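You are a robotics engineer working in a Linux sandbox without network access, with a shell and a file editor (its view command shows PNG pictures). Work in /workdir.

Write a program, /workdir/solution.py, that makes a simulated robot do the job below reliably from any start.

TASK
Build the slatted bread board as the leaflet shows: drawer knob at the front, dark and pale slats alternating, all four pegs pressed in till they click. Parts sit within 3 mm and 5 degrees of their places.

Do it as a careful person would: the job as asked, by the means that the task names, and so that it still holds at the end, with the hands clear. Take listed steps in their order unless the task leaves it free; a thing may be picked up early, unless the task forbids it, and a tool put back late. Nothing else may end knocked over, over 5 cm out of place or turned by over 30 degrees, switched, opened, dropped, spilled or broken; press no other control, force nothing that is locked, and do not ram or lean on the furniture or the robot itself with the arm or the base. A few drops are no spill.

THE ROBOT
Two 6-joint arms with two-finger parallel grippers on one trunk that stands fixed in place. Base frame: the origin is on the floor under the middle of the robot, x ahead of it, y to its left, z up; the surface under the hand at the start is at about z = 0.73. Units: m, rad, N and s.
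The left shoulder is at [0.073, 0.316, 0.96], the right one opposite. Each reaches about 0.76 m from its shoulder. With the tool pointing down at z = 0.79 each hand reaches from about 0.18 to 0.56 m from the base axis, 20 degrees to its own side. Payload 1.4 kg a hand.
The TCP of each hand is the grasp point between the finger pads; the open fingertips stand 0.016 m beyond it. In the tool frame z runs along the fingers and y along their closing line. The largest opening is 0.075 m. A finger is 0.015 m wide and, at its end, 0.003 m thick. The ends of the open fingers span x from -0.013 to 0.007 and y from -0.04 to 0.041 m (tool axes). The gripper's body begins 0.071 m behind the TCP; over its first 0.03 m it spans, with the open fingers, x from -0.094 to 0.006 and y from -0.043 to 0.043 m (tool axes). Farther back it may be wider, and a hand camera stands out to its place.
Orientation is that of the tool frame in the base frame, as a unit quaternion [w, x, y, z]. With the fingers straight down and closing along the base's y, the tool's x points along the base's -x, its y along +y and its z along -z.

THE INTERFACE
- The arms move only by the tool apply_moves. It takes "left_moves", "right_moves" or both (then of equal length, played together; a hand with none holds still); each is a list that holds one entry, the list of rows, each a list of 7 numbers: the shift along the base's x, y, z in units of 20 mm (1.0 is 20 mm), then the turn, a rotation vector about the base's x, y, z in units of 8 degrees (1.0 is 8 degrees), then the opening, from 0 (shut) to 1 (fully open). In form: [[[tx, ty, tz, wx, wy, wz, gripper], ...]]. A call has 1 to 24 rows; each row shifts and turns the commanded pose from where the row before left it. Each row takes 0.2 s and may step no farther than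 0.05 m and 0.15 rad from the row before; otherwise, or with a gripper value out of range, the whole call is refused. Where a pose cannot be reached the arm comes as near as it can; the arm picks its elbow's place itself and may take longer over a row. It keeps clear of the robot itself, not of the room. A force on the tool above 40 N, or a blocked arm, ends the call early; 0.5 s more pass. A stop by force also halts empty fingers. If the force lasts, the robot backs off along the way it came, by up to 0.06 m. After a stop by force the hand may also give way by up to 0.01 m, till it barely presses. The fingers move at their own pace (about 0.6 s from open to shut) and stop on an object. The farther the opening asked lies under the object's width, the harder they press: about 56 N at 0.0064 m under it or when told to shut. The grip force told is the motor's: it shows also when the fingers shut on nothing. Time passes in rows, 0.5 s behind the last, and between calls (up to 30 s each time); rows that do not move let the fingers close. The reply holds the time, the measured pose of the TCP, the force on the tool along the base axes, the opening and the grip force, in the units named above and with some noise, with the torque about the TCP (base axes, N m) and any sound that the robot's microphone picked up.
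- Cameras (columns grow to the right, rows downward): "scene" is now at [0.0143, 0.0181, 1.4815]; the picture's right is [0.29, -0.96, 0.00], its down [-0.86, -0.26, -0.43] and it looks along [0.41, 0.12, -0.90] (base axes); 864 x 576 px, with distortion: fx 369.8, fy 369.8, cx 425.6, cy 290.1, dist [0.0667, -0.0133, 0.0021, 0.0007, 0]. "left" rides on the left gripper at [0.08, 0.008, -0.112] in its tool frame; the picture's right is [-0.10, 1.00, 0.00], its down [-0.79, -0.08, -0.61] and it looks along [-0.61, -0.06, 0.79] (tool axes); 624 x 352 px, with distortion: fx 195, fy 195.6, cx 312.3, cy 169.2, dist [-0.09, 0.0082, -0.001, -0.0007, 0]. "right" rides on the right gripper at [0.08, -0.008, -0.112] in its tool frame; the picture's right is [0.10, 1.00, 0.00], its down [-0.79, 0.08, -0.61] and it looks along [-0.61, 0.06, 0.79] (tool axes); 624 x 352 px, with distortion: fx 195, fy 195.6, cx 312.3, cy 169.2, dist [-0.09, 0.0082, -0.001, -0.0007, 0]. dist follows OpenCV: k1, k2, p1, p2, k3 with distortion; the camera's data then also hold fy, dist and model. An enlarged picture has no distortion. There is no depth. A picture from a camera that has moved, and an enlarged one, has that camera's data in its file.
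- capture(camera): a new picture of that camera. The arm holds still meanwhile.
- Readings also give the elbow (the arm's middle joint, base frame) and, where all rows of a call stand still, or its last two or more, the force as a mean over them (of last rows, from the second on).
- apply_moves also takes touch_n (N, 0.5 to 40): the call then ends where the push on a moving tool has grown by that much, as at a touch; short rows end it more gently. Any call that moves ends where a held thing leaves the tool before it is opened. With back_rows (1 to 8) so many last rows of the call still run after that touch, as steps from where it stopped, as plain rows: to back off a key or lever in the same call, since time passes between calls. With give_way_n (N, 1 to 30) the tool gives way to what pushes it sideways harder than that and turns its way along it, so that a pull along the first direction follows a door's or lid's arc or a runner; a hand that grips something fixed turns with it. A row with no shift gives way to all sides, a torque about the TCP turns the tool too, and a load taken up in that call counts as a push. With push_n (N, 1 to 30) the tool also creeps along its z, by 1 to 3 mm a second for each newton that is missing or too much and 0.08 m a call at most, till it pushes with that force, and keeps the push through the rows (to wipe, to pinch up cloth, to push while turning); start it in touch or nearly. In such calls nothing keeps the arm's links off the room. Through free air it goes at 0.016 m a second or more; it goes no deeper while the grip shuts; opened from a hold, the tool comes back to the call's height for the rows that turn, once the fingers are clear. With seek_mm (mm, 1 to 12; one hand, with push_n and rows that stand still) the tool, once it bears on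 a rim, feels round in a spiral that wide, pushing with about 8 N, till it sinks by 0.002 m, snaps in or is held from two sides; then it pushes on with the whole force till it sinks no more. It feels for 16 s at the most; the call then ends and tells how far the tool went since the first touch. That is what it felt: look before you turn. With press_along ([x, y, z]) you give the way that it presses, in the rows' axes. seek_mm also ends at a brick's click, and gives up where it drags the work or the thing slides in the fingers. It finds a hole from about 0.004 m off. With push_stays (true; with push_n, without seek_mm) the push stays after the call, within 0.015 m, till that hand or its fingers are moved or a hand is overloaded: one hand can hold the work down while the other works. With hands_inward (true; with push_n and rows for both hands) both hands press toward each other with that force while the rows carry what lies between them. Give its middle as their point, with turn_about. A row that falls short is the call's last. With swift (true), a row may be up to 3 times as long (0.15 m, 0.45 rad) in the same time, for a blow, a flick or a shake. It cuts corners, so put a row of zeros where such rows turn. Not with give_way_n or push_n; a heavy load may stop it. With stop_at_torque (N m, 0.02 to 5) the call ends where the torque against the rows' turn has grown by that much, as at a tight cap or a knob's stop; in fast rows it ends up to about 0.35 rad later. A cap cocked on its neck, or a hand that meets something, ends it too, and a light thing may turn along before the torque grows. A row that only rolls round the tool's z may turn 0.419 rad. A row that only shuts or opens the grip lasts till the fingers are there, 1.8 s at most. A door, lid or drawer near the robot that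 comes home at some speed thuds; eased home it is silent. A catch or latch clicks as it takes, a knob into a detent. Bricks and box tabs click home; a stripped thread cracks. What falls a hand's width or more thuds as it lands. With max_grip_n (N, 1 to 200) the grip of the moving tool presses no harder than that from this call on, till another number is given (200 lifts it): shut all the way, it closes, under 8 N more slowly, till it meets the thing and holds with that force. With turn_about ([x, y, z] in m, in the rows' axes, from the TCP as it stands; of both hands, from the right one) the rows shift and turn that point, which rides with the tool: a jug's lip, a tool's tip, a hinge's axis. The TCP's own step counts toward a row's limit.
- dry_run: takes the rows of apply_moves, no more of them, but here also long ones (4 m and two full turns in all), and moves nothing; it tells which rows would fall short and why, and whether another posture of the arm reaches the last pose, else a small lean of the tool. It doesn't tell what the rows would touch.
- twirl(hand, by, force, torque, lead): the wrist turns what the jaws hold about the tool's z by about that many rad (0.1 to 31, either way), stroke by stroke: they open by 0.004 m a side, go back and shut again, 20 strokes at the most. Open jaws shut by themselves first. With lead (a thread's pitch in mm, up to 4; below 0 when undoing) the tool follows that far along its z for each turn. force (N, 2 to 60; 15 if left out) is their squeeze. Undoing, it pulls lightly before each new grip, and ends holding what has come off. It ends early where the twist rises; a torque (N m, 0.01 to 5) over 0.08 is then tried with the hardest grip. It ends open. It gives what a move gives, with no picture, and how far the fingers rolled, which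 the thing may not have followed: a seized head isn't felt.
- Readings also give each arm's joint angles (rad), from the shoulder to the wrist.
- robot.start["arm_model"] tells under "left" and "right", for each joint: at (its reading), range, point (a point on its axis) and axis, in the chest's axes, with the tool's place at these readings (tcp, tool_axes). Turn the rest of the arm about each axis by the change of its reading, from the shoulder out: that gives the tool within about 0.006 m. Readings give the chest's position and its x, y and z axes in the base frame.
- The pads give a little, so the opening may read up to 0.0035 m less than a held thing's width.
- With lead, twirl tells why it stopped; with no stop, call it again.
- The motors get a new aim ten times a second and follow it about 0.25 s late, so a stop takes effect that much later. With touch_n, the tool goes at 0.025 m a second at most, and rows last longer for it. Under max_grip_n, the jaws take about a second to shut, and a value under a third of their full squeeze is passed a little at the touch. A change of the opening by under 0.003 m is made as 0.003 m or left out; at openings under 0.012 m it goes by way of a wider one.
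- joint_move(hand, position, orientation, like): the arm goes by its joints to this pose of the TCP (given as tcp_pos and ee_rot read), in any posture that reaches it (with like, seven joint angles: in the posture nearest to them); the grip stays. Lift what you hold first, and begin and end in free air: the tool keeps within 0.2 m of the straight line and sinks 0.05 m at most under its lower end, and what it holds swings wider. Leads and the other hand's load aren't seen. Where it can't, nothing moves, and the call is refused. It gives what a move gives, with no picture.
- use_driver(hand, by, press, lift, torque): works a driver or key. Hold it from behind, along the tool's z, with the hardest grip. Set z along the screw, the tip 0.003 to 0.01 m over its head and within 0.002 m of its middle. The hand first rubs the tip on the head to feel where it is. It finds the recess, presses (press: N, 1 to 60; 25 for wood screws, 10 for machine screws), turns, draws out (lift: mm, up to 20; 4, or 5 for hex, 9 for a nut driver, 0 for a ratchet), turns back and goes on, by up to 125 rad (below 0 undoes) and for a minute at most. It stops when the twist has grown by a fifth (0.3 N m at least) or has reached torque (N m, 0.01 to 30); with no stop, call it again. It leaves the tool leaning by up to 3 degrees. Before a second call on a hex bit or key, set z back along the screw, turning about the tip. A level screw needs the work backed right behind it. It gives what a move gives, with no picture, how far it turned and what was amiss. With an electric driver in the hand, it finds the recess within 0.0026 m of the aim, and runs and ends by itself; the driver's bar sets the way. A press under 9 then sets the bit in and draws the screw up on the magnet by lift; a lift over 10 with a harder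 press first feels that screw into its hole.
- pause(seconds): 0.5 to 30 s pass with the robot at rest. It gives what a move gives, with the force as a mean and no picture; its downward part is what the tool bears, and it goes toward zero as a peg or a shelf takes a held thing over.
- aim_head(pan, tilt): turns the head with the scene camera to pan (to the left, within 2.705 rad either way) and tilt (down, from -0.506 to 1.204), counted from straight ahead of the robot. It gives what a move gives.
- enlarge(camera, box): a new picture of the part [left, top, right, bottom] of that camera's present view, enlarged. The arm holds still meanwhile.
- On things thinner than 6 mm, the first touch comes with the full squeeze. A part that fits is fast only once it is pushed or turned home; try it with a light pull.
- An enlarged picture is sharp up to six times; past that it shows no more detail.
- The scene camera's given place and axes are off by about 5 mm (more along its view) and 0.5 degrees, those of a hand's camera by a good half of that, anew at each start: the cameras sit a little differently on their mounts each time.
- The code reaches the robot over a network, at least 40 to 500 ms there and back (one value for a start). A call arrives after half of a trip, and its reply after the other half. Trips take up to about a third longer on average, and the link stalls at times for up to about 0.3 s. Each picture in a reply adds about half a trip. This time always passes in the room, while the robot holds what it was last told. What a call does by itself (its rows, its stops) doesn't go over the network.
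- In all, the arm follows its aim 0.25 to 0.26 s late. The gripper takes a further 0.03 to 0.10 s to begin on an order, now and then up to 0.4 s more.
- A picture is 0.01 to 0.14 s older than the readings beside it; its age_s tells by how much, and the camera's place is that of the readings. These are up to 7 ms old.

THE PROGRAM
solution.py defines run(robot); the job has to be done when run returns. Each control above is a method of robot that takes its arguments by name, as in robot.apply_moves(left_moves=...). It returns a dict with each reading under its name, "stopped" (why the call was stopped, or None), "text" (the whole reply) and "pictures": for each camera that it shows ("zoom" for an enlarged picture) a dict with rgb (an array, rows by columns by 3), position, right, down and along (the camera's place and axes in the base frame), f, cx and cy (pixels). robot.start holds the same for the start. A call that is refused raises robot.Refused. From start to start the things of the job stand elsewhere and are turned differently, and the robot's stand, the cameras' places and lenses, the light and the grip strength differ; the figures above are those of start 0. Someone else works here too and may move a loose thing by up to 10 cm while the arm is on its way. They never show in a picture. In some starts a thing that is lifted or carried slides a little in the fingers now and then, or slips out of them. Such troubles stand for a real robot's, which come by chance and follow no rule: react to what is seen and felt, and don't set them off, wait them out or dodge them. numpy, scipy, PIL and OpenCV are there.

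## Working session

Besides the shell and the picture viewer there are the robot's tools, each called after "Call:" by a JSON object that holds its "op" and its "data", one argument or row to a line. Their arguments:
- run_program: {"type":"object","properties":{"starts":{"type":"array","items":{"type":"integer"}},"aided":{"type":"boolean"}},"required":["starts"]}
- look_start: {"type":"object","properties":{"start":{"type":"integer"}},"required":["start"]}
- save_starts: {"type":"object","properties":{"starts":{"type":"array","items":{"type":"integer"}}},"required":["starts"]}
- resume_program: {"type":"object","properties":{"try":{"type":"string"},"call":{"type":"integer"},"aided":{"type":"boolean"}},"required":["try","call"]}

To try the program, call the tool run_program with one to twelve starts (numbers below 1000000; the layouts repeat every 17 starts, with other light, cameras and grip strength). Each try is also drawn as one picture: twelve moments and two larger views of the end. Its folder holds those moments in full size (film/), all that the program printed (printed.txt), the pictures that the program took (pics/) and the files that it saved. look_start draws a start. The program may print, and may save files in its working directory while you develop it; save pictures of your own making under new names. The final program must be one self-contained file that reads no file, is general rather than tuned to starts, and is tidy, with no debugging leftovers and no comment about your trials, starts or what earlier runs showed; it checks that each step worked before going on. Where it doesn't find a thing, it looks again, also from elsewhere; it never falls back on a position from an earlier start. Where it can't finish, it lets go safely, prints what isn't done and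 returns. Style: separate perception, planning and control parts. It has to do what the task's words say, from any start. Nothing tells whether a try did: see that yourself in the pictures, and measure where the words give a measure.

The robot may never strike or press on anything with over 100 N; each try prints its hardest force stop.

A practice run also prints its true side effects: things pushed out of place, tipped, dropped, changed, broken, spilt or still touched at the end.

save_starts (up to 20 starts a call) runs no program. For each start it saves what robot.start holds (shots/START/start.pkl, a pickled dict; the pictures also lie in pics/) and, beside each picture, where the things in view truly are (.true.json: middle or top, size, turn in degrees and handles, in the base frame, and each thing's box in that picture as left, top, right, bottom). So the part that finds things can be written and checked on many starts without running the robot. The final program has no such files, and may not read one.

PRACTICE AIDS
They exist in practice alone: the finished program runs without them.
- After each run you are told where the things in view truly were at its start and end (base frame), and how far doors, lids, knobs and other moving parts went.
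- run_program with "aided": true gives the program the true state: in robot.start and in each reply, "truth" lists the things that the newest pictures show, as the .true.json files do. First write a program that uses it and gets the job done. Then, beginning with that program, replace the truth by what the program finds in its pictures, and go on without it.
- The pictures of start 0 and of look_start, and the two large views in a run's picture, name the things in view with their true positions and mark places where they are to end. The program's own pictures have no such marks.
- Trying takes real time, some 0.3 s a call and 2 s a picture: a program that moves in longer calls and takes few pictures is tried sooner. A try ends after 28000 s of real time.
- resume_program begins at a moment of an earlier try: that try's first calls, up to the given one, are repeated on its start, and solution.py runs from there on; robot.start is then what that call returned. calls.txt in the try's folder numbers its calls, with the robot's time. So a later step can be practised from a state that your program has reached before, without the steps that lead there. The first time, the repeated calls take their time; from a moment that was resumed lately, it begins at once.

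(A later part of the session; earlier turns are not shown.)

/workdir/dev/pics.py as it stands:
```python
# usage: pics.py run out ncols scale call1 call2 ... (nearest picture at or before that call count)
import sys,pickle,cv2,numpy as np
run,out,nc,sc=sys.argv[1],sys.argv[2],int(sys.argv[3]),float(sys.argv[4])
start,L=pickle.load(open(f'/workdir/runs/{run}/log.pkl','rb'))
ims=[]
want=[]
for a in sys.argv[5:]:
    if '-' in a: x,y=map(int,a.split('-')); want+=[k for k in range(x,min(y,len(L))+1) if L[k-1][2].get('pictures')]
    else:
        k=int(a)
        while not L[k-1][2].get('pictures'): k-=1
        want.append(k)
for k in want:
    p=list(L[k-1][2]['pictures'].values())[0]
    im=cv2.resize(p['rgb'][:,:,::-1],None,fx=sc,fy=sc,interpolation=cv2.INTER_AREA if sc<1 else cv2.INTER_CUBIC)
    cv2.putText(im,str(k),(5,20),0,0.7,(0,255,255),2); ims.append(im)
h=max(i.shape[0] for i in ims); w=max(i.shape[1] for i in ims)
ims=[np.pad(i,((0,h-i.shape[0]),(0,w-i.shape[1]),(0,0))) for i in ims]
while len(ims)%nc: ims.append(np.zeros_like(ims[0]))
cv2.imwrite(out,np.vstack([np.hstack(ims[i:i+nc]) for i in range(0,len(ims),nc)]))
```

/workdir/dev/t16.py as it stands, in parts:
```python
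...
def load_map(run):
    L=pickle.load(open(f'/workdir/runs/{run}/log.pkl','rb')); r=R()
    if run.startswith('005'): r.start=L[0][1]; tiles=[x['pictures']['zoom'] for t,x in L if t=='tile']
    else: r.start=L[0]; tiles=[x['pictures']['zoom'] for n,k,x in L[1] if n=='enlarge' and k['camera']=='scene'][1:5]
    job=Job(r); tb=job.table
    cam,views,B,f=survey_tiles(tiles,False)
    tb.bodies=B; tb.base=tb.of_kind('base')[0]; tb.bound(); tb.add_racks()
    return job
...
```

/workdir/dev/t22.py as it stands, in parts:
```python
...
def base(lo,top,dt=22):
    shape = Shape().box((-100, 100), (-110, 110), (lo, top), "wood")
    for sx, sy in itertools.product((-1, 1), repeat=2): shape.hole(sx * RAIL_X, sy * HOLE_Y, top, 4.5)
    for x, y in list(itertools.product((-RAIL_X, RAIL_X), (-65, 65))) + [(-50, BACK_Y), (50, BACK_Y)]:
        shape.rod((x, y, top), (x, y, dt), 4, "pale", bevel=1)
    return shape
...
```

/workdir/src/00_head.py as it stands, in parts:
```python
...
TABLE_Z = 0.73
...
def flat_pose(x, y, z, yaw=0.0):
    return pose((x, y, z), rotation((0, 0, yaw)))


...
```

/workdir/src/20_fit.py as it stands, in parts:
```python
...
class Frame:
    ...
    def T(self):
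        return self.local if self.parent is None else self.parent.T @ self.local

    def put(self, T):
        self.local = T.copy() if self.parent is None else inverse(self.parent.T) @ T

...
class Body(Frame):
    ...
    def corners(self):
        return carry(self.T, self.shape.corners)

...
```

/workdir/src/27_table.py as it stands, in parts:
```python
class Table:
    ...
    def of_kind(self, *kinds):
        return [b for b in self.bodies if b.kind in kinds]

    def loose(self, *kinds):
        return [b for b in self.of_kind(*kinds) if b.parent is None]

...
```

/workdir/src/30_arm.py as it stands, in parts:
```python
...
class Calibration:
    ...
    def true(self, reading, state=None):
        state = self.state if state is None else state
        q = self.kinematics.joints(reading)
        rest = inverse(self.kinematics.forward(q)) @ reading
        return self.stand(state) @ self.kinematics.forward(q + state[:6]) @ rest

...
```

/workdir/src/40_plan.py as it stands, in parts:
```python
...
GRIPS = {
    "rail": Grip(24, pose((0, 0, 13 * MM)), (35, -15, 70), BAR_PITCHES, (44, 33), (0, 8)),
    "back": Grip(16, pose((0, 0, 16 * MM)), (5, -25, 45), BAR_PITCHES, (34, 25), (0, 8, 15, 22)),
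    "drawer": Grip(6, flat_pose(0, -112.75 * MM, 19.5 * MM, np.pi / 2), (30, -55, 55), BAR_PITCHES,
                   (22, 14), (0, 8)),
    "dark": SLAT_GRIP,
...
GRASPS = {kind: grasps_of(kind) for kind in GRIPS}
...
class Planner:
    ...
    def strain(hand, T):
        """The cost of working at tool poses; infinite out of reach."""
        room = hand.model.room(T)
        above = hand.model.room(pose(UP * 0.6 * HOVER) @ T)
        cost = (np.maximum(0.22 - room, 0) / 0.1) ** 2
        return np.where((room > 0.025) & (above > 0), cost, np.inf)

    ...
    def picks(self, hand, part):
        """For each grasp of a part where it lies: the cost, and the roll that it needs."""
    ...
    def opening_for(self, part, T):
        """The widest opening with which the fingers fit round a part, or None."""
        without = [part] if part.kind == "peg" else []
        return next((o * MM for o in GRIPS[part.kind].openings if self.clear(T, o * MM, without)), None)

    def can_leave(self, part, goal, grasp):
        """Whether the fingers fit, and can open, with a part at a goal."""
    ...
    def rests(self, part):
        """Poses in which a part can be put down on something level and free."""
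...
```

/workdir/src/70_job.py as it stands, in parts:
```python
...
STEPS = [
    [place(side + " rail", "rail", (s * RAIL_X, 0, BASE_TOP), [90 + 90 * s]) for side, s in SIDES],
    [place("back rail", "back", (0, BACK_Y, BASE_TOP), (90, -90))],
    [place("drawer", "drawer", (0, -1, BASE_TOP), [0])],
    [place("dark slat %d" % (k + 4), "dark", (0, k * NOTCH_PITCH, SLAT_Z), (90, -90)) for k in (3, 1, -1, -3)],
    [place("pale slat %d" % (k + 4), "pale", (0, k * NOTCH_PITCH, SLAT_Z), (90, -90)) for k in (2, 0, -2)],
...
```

View /workdir/tmp/a.png

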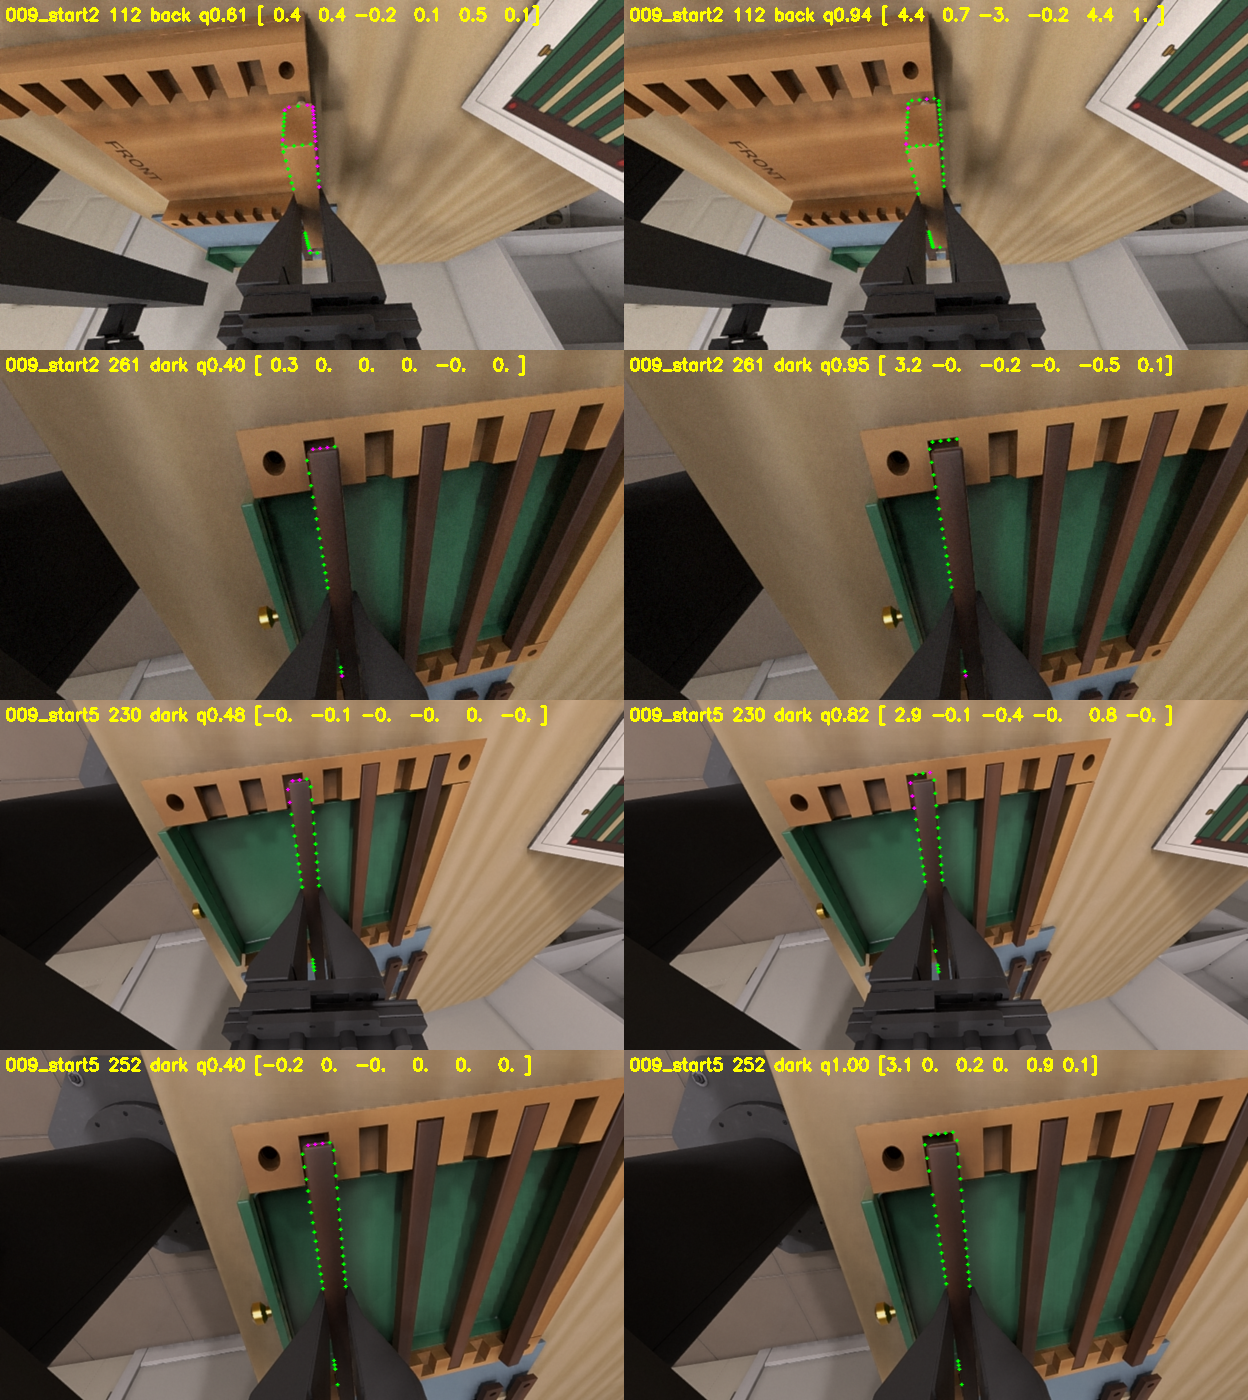

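```bash
cd /workdir && ls runs | tail -8; grep -v "seen\|held" runs/009_start4/notes.txt | cut -c1-150 | head -150
```

```text
008_start2
008_start7
009_start0
009_start10
009_start13
009_start2
009_start4
009_start5
9 8 MOVE right rail left 0.29 0 False
21 43 shut 23.80 [ 0.3  0.   0.3 -0.1  0.1 -0.1]
30 57 aimed [-0.7 -0.2 -2.  -0.8 -0.4 -1.3]
31 58 gate [-0.8  0.5 -4.4 -0.9  0.2 -3.6]
32 59 home [-0.3  0.5  0.4 -0.3  0.3  1.2]
34 63 MOVE left rail left 0.68 0 False
40 73 shut 23.80 [-1.1 -0.   0.6  0.1 -0.1 -0.1]
49 87 aimed [-0.2  0.  -0.1 -0.1 -0.3 -0.4]
50 88 gate [ 0.5  0.5 -3.7  0.6  0.1 -4. ]
51 90 home [ 0.5  0.2 -0.3  0.6 -0.2 -0.5]
55 96 board 0.87 [ 0.5 -0.8  0.   0.   0.  -0.2]
55 96 check rail 0.99 [-0.1  0.1  0.2]
55 96 check rail 0.79 [-0.   0.4 -0. ]
55 96 DRAG left 0.00 [   3.5 -113.9    0.    -0.    -0.    -1.3]
61 109 shut 23.50 [-0.7  0.1 -0.5  0.1 -0.1 -0. ]
62 112 slid [ 1.4 40.2  2.5  7.5 -0.1  1.9]
63 114 slid [ 0.1  3.6  2.7  8.  -0.4  0.3]
68 123 board 0.88 [-0.1  2.2 -0.   0.  -0.   1.2]
68 123 MOVE back rail left 6.11 -15 False
72 132 SETBACK the back isn't where it was
78 140 board 0.81 [-0.   0.1 -0.   0.  -0.  -0. ]
79 140 board 0.89 [ 0.  -0.1 -0.   0.  -0.  -0. ]
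79 140 MOVE back rail left 6.09 -15 False
85 156 shut 15.20 [ 0.4  0.   0.4 -0.4  0.1 -0. ]
96 176 aimed [-0.2  0.6  0.2 -0.3  0.5  0.6]
97 179 gate [ 0.5 -1.  -5.3  0.6 -1.  -7. ]
100 183 aimed [-0.6 -0.1 -1.2 -0.6 -0.1 -1.3]
101 184 gate [ 0.1 -0.8 -3.1  0.1 -0.9 -2.7]
102 186 home [ 0.2 -2.  -1.6 -0.1 -2.  -0.4]
106 193 board 0.84 [ 0.1  0.5  0.  -0.  -0.  -0.1]
106 193 check back 1.00 [0.3 0.  0.1]
106 193 MOVE drawer right 1.09 0 False
118 215 shut 8.30 [ 0.6 -1.4 -0.5  0.2 -0.  -0.6]
128 231 aimed [-0.   0.7 -0.8  0.2  0.6 -0.6]
129 234 gate [  0.7  -1.  -10.3   0.4  -1.  -11.3]
131 237 home [ 0.9 -0.1  0.3  0.6 -0.2 -0.1]
135 245 board 0.71 [ 0.2  1.3  0.   0.   0.  -0. ]
135 245 check drawer 0.78 [-0.5  1.3 -0. ]
135 245 MOVE dark slat 7 left 0.04 0 False
141 256 shut 11.00 [-0.4  0.3 -0.4 -0.   0.3  0.1]
148 268 aimed [ 0.   0.2 -0.2  0.5  0.3 -0.4]
149 272 gate [ 0.6  0.6 -6.7 -0.2  0.6 -4.8]
150 273 home [ 0.8  0.4 -1.9  0.5  0.4 -0.2]
152 276 MOVE dark slat 5 left 0.04 0 False
158 286 shut 11.00 [-0.3 -0.7 -0.1 -0.2  0.  -0. ]
166 299 aimed [-0.   0.3 -0.8 -0.   0.3 -0.7]
167 302 gate [-0.1 -2.5 -6.6  0.9 -2.5 -7.7]
168 304 home [-0.2 -2.4  0.7  0.4 -2.3 -0.5]
170 306 MOVE dark slat 3 left 0.04 0 False
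176 316 shut 11.00 [-0.5 -0.6 -0.4 -0.1  0.  -0. ]
183 328 aimed [ 0.2  0.  -0.   0.5  0.1  0.8]
184 332 gate [ 0.7 -1.4 -8.3  0.5 -1.4 -7.6]
185 333 home [ 0.8 -0.8 -1.5  0.6 -0.7 -1.3]
187 336 MOVE dark slat 1 left 1.62 0 False
193 346 shut 11.00 [-0.8 -0.4  0.2  0.2 -0.1  0.1]
201 363 aimed [ 0.4  0.1 -0.1 -0.2  0.   0.6]
202 367 gate [ 0.   0.9 -6.   1.2  0.9 -6. ]
203 368 home [-0.1  0.6 -1.7  1.   0.5 -2.1]
207 377 board 0.78 [-0.8 -0.1  0.  -0.   0.  -0.1]
207 377 check dark 0.96 [ 0.7  0.8 -0. ]
207 377 check dark 0.94 [-0.2  0.8  0.1]
207 377 check dark 0.97 [-0.4 -0.5  0. ]
207 377 check dark 0.97 [-0.3  0.3 -0. ]
207 377 MOVE pale slat 6 left 0.04 0 False
213 388 shut 11.00 [-0.3  0.   1.1 -0.3  0.1 -0. ]
222 403 aimed [ 0.2 -0.5 -0.6  0.9 -0.5  0.4]
223 406 gate [ 0.   1.6 -7.9 -0.6  1.6 -5.8]
224 408 home [-0.4  0.5 -1.4 -0.6  0.6 -0.9]
226 411 MOVE pale slat 4 left 0.90 0 False
232 421 shut 11.00 [-0.2 -0.9  0.2 -0.2 -0.   0.1]
242 440 aimed [ 0.4 -0.2  0.5  0.3 -0.1  0.6]
243 443 gate [ 2.9 -0.9 -0.8  2.  -0.9 -0.6]
244 447 gate [ 3.  -0.7 -0.9  2.2 -0.7 -0.6]
245 450 gate [ 3.2 -0.7 -1.1  2.4 -0.7 -0.8]
246 455 gate [ 3.6 -0.2 -1.5  2.7 -0.2 -1.2]
252 462 aimed [ 1.6 -0.6 -0.4  1.  -0.5 -0.1]
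253 466 gate [ 1.   1.1 -6.4  0.6  1.2 -6.1]
254 467 home [-0.   0.4 -0.4 -0.1  0.5 -0. ]
256 470 MOVE pale slat 2 left 3.31 0 False
262 480 shut 11.00 [-0.9 -0.1  0.6  0.1 -0.1  0.3]
269 492 aimed [ 0.  -0.3  0.2  0.1 -0.3 -0.4]
270 496 gate [ 0.1  1.  -6.8  0.3  1.1 -5.5]
271 497 home [ 0.1  1.2 -0.4  0.4  1.2  1. ]
275 506 board 0.84 [ 0.6  0.1  0.   0.   0.  -0.1]
275 506 check pale 0.99 [-0.1 -0.2 -0. ]
275 506 check pale 0.98 [ 0.2  1.2 -0. ]
275 506 check pale 0.99 [-0.   1.5 -0.3]
275 506 MOVE right keeper right 1.47 0 False
281 518 shut 23.00 [-0.1  0.  -1.1 -0.1 -0.   0. ]
290 534 aimed [ 0.7  0.2 -0.1  0.7  0.3 -0.5]
291 535 home [ 0.6 -0.4 -0.5  0.6  0.4 -0.4]
293 538 MOVE left keeper right 11.23 -8 True
299 550 shut 23.50 [-0.5  0.7 -1.2 -0.2  0.2  0.2]
301 552 look? 1.00 32 [ 0.1 -0.8  0.7  0.1  0.  -0. ]
301 552 look? 1.00 32 [ 0.1 -0.5  1.4  0.3  0.1 -0. ]
301 552 SETBACK the right camera doesn't show what it should
304 556 look? 0.86 35 [ 1.2 -1.   0.2  0.2  0.1  0.2]
305 558 SETBACK something holds the right hand back
308 562 look? 1.00 29 [-0.3 -1.8  0.2  0.1 -0.  -0.1]
308 562 look? 1.00 29 [-0.4 -1.8  0.3  0.2 -0.  -0.1]
308 562 SETBACK the right camera doesn't show what it should
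321 578 board 0.85 [ 0.2  0.8 -0.   0.   0.  -0. ]
321 578 check keeper 0.98 [ 1.4 -0.3 -0.1]
321 578 MOVE left keeper right 11.04 -8 True
327 595 shut 23.50 [ 0.4  0.1 -0.8  0.2  0.2  0.1]
335 609 MOVE left keeper left 0.00 0 False
342 624 shut 23.00 [-0.8 -0.4 -1.3 -0.   0.   0.2]
350 639 aimed [-0.  -0.6 -0.3 -0.1  0.3  0. ]
351 640 home [ 0.   0.4 -0.2 -0.  -0.4  0.1]
355 647 board 0.77 [ 0.4 -0.9  0.  -0.   0.  -0.2]
355 647 check keeper 0.91 [ 0.2 -0.3  0.1]
355 647 MOVE back right peg left 0.08 0 False
361 659 shut 14.50 [ 0.3 -0.4 -0.4  0.1  0.2 -0.1]
370 673 aimed [ 0.  -0.4 -0.3]
371 675 gate [-0.2 -0.4 -1.8]
372 678 gate [-1.2 -0.3 -3.6]
373 681 home [-0.7 -1.3  3.7]
376 684 peg z 16.00
376 684 MOVE back left peg left 0.00 0 False
382 695 shut 14.50 [ 0.8 -0.1 -0.4 -0.1 -0.  -0.1]
390 707 aimed [-0.3  0.3 -1.1]
391 709 gate [-0.5  0.5 -1.4]
392 712 gate [-0.2  0.  -1. ]
393 716 gate [-0.   0.1 -1.3]
394 719 gate [ 0.4  1.4 -1. ]
400 726 aimed [-0.3 -0.2  0.5]
401 728 gate [ 0.1  0.  -1.7]
402 731 gate [ 0.2 -0.3 -1.7]
403 735 gate [ 0.4 -0.4 -1.8]
404 738 gate [ 0.7 -0.7 -4.5]
405 741 home [29.5 -4.6 11.8]
405 741 SETBACK the peg didn't go right in
```

```bash
cd /workdir/dev && cat t16.py; cat replay.py; ls ../shots | head -40 | tr '\n' ' '; ls ../runs | tr '\n' ' '
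```

```text
from lib import *
class R: pass
def load_map(run):
    L=pickle.load(open(f'/workdir/runs/{run}/log.pkl','rb')); r=R()
    if run.startswith('005'): r.start=L[0][1]; tiles=[x['pictures']['zoom'] for t,x in L if t=='tile']
    else: r.start=L[0]; tiles=[x['pictures']['zoom'] for n,k,x in L[1] if n=='enlarge' and k['camera']=='scene'][1:5]
    job=Job(r); tb=job.table
    cam,views,B,f=survey_tiles(tiles,False)
    tb.bodies=B; tb.base=tb.of_kind('base')[0]; tb.bound(); tb.add_racks()
    return job
def desc(m):
    G=m.grasp; return f'{m.hand.side} cost {m.cost:.1f} roll {m.roll} tilt {angle_between(-(m.part.T@G)[:3,2],UP)/DEG:.0f} pitch {angle_between(-G[:3,2],UP)/DEG:.0f}'
if __name__=='__main__':
  for s in sys.argv[1:]:
    job=load_map(s); P=job.planner; tb=job.table
    print(s,tb.base.centre,[round(b.T[2,2]) for b in tb.of_kind('peg')])
    for n,step in enumerate(STEPS):
        if n==1:
            mats=tb.of_kind('mat'); front=min(m.corners[:,0].min() for m in mats); mid=np.mean([m.T[:2,3] for m in mats],0)
            goal=flat_pose(max(0.39,front+0.085),mid[1],TABLE_Z,-np.pi/2)
            tb.base.put(goal)
        for spot in step:
            if n<6:
                b=tb.loose(spot.kind)
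                if b: b[0].parent=tb.base; b[0].local=spot.seats[0].copy()
                continue
            for _ in range(3):
                t=time.time(); goals=tb.base.T@spot.seats
                m=P.move_for(sorted(tb.loose(spot.kind),key=lambda b:b.centre[0]),goals)
                if m is None: print('  ',spot.name,'NONE'); break
                print('  ',spot.name,desc(m),'' if m.rest is None else f'REST {m.rest[:3,3]} {yaw_of(m.rest)/DEG:.0f}',f'{time.time()-t:.1f}s',end=' ')
                if m.rest is None:
                    m.part.parent=tb.base; m.part.local=pose((0,0,-0.012))@spot.seats[0]
                    h,T=P.press_for(m.part); print('press',h.side,round(angle_between(-T[:3,2],UP)/DEG)); break
                m.part.put(m.rest); print()
# Replays a logged run through the present code (as long as the calls agree in kind).
from lib import *
import copy
class Stop(BaseException): pass
def _nocopy(self,memo): return self
Shape.__deepcopy__=_nocopy
class Replay:
    Refused=KeyError
    def __init__(s,run,upto,at):
        s.start,s.L=pickle.load(open(f'/workdir/runs/{run}/log.pkl','rb')); s.k=0; s.upto=upto; s.at=at; s.shots={}
    def __getattr__(s,name):
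        if name.startswith('__'): raise AttributeError(name)
        def call(**kw):
            if s.k in s.at and s.job.last:
                h,v=s.job.last
                s.shots[s.k]=copy.deepcopy((v,s.job.table,h.bodies,h.frame,h.load))
            if s.k>=min(s.upto,len(s.L)): raise Stop()
            n,_,r=s.L[s.k]; s.k+=1
            if n!=name: print('diverged at',s.k,n,name); raise Stop()
            return r
        return call
def replay(run,at,hook=None):
    r=Replay(run,max(at),at); job=Job(r); r.job=job; job.last=None
    for h in job.hands:
        def wrap(h=h,f=h.picture):
            def g(*a,**k):
                v=f(*a,**k); job.last=(h,v); return v
            return g
        h.picture=wrap()
    if hook: hook(job)
    try: job.work()
    except (Stop,Setback): pass
    return r.shots
0 1 10 11 12 13 14 15 16 2 3 4 5 6 7 8 9 002_start1 003_start0 004_start0 005_start10 005_start11 005_start13 005_start4 006_start2 007_start12 007_start2 007_start7 008_start0 008_start12 008_start2 008_start7 009_start0 009_start10 009_start13 009_start2 009_start4 009_start5 
```

```bash
cd /workdir/dev && cat > t33.py <<'E'
from t16 import *
def prep(s):
    job=load_map(s); P=job.planner; tb=job.table
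    mats=tb.of_kind('mat'); front=min(m.corners[:,0].min() for m in mats); mid=np.mean([m.T[:2,3] for m in mats],0)
    tb.base.put(flat_pose(max(0.39,front+0.085),mid[1],TABLE_Z,-np.pi/2))
    for step in STEPS[:6]:
        for spot in step:
            b=tb.loose(spot.kind)
            if b: b[0].parent=tb.base; b[0].local=spot.seats[0].copy()
    return job
if __name__=='__main__':
  for s in sys.argv[1:]:
    job=prep(s); P=job.planner; tb=job.table
    print(s,'base',tb.base.centre*1e3)
    for b in tb.of_kind('mat','holder','peg','rack'): print('  ',b.kind,b.centre*1e3,'axis',b.T[:3,2])
    grasps,costs=GRASPS['peg']; pit=np.repeat(list(GRIPS['peg'].pitches),18)
    for spot in STEPS[-1]:
        goals=tb.base.T@spot.seats; part=tb.loose('peg')[0]
        for h in job.hands:
            st=P.strain(h,goals[:,None]@grasps); ok={}
            for p in GRIPS['peg'].pitches:
                n=np.flatnonzero(pit==p)[0]
                c=[st[g,n] for g in range(len(goals)) if np.isfinite(st[g,n]) and P.can_leave(part,goals[g],grasps[n])]
                if c: ok[p]=(len(c),round(min(c),1))
            print(spot.name,h.side,{p:v for p,v in ok.items() if abs(p)>=40})
    for part in tb.loose('peg'):
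        if part.T[2,2]>0.5: continue
        for h in job.hands:
            pick,_=P.picks(h,part); lvl=np.abs((part.T@grasps)[:,2,1])<0.12
            print('lying',part.centre*1e3,h.side,'reach',sorted(set(pit[np.isfinite(pick)])),'free',sorted(set(pit[n] for n in np.flatnonzero(lvl) if P.opening_for(part,part.T@grasps[n]))))
    print(len(P.rests(part)))
E
python3 t33.py 008_start7 | sed 's/np.int64//g;s/np.float64//g' | cut -c1-260
```

```text
008_start7 base [390.   123.33 742.  ]
   mat [463.31 430.17 734.01] axis [-0. -0.  1.]
   mat [ 452.41 -183.5   734.02] axis [0. 0. 1.]
   holder [343.04 319.18 753.1 ] axis [ 0. -0.  1.]
   peg [343.3  319.3  769.09] axis [0. 0. 1.]
   holder [483.36 319.87 753.1 ] axis [-0. -0.  1.]
   peg [483.59 319.78 769.09] axis [ 0. -0.  1.]
   holder [413.21 319.88 753.1 ] axis [-0. -0.  1.]
   holder [553.59 320.37 753.1 ] axis [-0. -0.  1.]
   peg [562.28 303.4  744.03] axis [0.98 0.17 0.08]
   peg [427.44 311.47 744.51] axis [-0.65 -0.76  0.08]
back right peg left {-60: (1, (0.1)), -55: (1, (0.1)), -50: (6, (0.0)), -45: (6, (0.0)), -40: (6, (0.0)), 40: (18, (0.0)), 45: (17, (0.0)), 50: (17, (0.0)), 55: (12, (0.0)), 60: (5, (0.0)), 65: (4, (0.0)), 70: (4, (0.0))}
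back right peg right {-70: (2, (2.3)), -65: (2, (0.8)), -60: (2, (0.2)), -55: (2, (0.1)), -50: (3, (0.0)), -45: (4, (0.0)), -40: (4, (0.1)), 40: (15, (0.0)), 45: (15, (0.0)), 50: (15, (0.0)), 55: (12, (0.0)), 60: (10, (0.0)), 65: (10, (0.0)), 70: (10, (0.0))}
back left peg left {-50: (5, (0.0)), -45: (5, (0.0)), -40: (10, (0.0)), 40: (20, (0.0)), 45: (19, (0.0)), 50: (19, (0.0)), 55: (15, (0.0)), 60: (6, (0.0)), 65: (2, (0.0)), 70: (1, (0.0))}
back left peg right {45: (3, (2.9)), 50: (7, (0.9)), 55: (6, (0.2))}
front right peg left {-75: (3, (0.0)), -70: (4, (0.0)), -65: (5, (0.0)), -60: (6, (0.0)), -55: (6, (0.0)), -50: (12, (0.0)), -45: (14, (0.0)), -40: (15, (0.0)), 40: (19, (0.0)), 45: (19, (0.0)), 50: (18, (0.0)), 55: (15, (0.0)), 60: (11, (0.0)), 65: (10, (0.0)
front right peg right {-75: (2, (0.0)), -70: (7, (0.0)), -65: (7, (0.0)), -60: (8, (0.0)), -55: (9, (0.0)), -50: (10, (0.0)), -45: (10, (0.0)), -40: (12, (0.0)), 40: (20, (0.0)), 45: (20, (0.0)), 50: (18, (0.0)), 55: (18, (0.0)), 60: (18, (0.0)), 65: (16, (0.0
front left peg left {-75: (3, (0.0)), -70: (5, (0.0)), -65: (5, (0.0)), -60: (7, (0.0)), -55: (13, (0.0)), -50: (20, (0.0)), -45: (23, (0.0)), -40: (29, (0.0)), 40: (19, (0.0)), 45: (14, (0.0)), 50: (12, (0.0)), 55: (8, (0.0)), 60: (8, (0.0)), 65: (5, (0.0)), 
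front left peg right {-75: (1, (0.7)), -70: (1, (0.6)), -65: (1, (0.7)), -60: (1, (0.8)), -55: (1, (0.9)), -50: (2, (0.7)), -45: (3, (0.8)), -40: (3, (1.0)), 40: (14, (0.0)), 45: (14, (0.0)), 50: (14, (0.0)), 55: (12, (0.0)), 60: (8, (0.0)), 65: (8, (0.0)), 70
lying [562.28 303.4  744.03] left reach [] free [(75), (80), (85), (90), (95)]
lying [562.28 303.4  744.03] right reach [] free [(75), (80), (85), (90), (95)]
lying [427.44 311.47 744.51] left reach [(-90), (-85), (-80), (-75), (-70), (-65), (-60), (-55), (-50), (-45), (-40), (-35), (-30), (-25), (-20), (-15), (-10), (-5), (15), (20), (25), (30), (35), (40), (45), (50), (55), (60), (65)] free [(80)]
lying [427.44 311.47 744.51] right reach [(-35), (-30), (-25), (-20), (-15), (-10), (-5), (0), (5), (10), (15), (20), (25)] free [(80)]
5356
```

```bash
cd /workdir && ls runs/008_start7 runs/008_start7/pics | head -20; python3 dev/pics.py 008_start7 tmp/a.png 2 0.9 4-7
```

```text
runs/008_start7:
calls.txt
film
film.png
log.pkl
notes.txt
pics
printed.txt
solution.py

runs/008_start7/pics:
000_left.json
000_left.png
000_right.json
000_right.png
000_scene.json
000_scene.png
005_scene.json
005_scene.png
006_zoom.json
```

View /workdir/tmp/a.png

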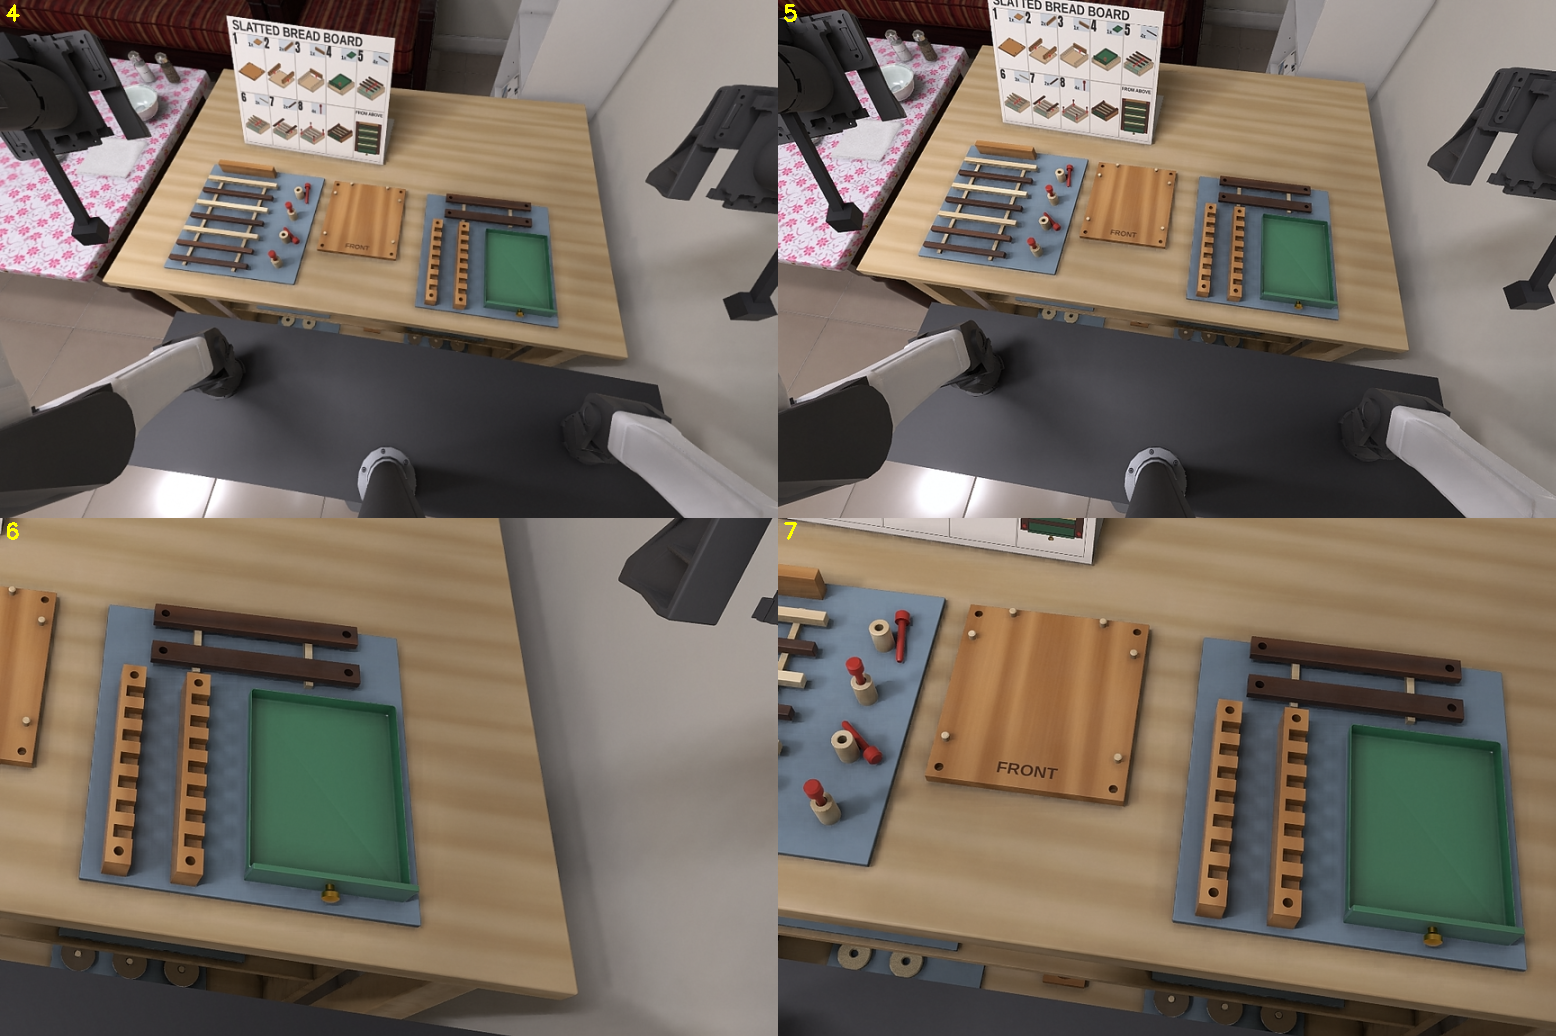

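```bash
cd /workdir && python3 - <<'E'
import json,glob
for s in range(17):
    f=sorted(glob.glob(f'shots/{s}/**/*scene*.true.json',recursive=True))[0]
    t=json.load(open(f)); t=t if isinstance(t,list) else t.get('things',t)
    if s==1: print([x for x in t if 'peg' in x['name']][0])
    print(s,[(tuple(round(v*1000) for v in x['centre']),round(x['yaw']),round(x['tilt'])) for x in t if 'peg' in x['name']])
E
```

```text
0 [((280, 360, 769), -90, 0), ((350, 360, 769), -90, 0)]
{'name': 'locking peg', 'centre': [0.28, 0.26, 0.769], 'size': [0.016, 0.016, 0.062], 'yaw': -90.0, 'tilt': 0, 'foot_top_z': [0.738, 0.8], 'box': [336, 304, 344, 315]}
1 [((280, 260, 769), -90, 0), ((350, 260, 769), -90, 0)]
2 [((262, 207, 744), -62, 85), ((350, 210, 769), -90, 0)]
3 [((330, 210, 769), -90, 0), ((400, 210, 769), -90, 0)]
4 [((330, 360, 769), -90, 0), ((400, 360, 769), -90, 0)]
5 [((330, 210, 769), -90, 0), ((400, 210, 769), -90, 0)]
6 [((330, 210, 769), -90, 0), ((400, 210, 769), -90, 0)]
7 [((338, 323, 769), -90, 0), ((422, 314, 744), 49, 85)]
8 [((280, 260, 769), -90, 0), ((350, 260, 769), -90, 0)]
9 [((280, 260, 769), -90, 0), ((350, 260, 769), -90, 0)]
10 [((352, 191, 744), -83, 85), ((397, 195, 744), -10, 85)]
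11 [((280, 160, 769), -90, 0), ((350, 160, 769), -90, 0)]
12 [((280, 260, 769), -90, 0), ((359, 280, 744), 136, 85)]
13 [((385, 165, 769), -89, 0), ((455, 167, 769), -89, 0)]
14 [((275, 270, 769), -91, 0), ((345, 269, 769), -91, 0)]
15 [((281, 238, 744), -176, 85), ((351, 218, 769), -89, 0)]
16 [((276, 345, 744), 7, 85), ((347, 303, 744), -2, 85)]
```

```bash
cd /workdir && python3 - <<'E'
import cv2,glob,json,numpy as np,pickle
ims=[]
for s in (0,1,2,5,6,9,10,12,15,16):
    st=pickle.load(open(f'shots/{s}/start.pkl','rb')); p=st['pictures']['scene']; im=p['rgb'].astype(float)
    red=(im[...,0]>1.9*im[...,1])&(im[...,0]>90)&(im[...,0]>1.9*im[...,2])&(np.abs(im[...,1]-im[...,2])<18)
    f=sorted(glob.glob(f'shots/{s}/**/*scene*.true.json',recursive=True))[0]
    t=json.load(open(f)); t=t if isinstance(t,list) else t.get('things',t)
    b=[x for x in t if 'base' in x['name']][0]['box']
    x0,y0=int(b[0])-75,int(b[1])-45
    ims.append(cv2.putText(cv2.resize(p['rgb'][y0:y0+150,x0:x0+100,::-1],None,fx=3,fy=3,interpolation=cv2.INTER_CUBIC),str(s),(5,25),0,0.8,(0,255,255),2))
cv2.imwrite('tmp/a.png',np.vstack([np.hstack(ims[:5]),np.hstack(ims[5:])]))
E
```

```text
(no output)
```

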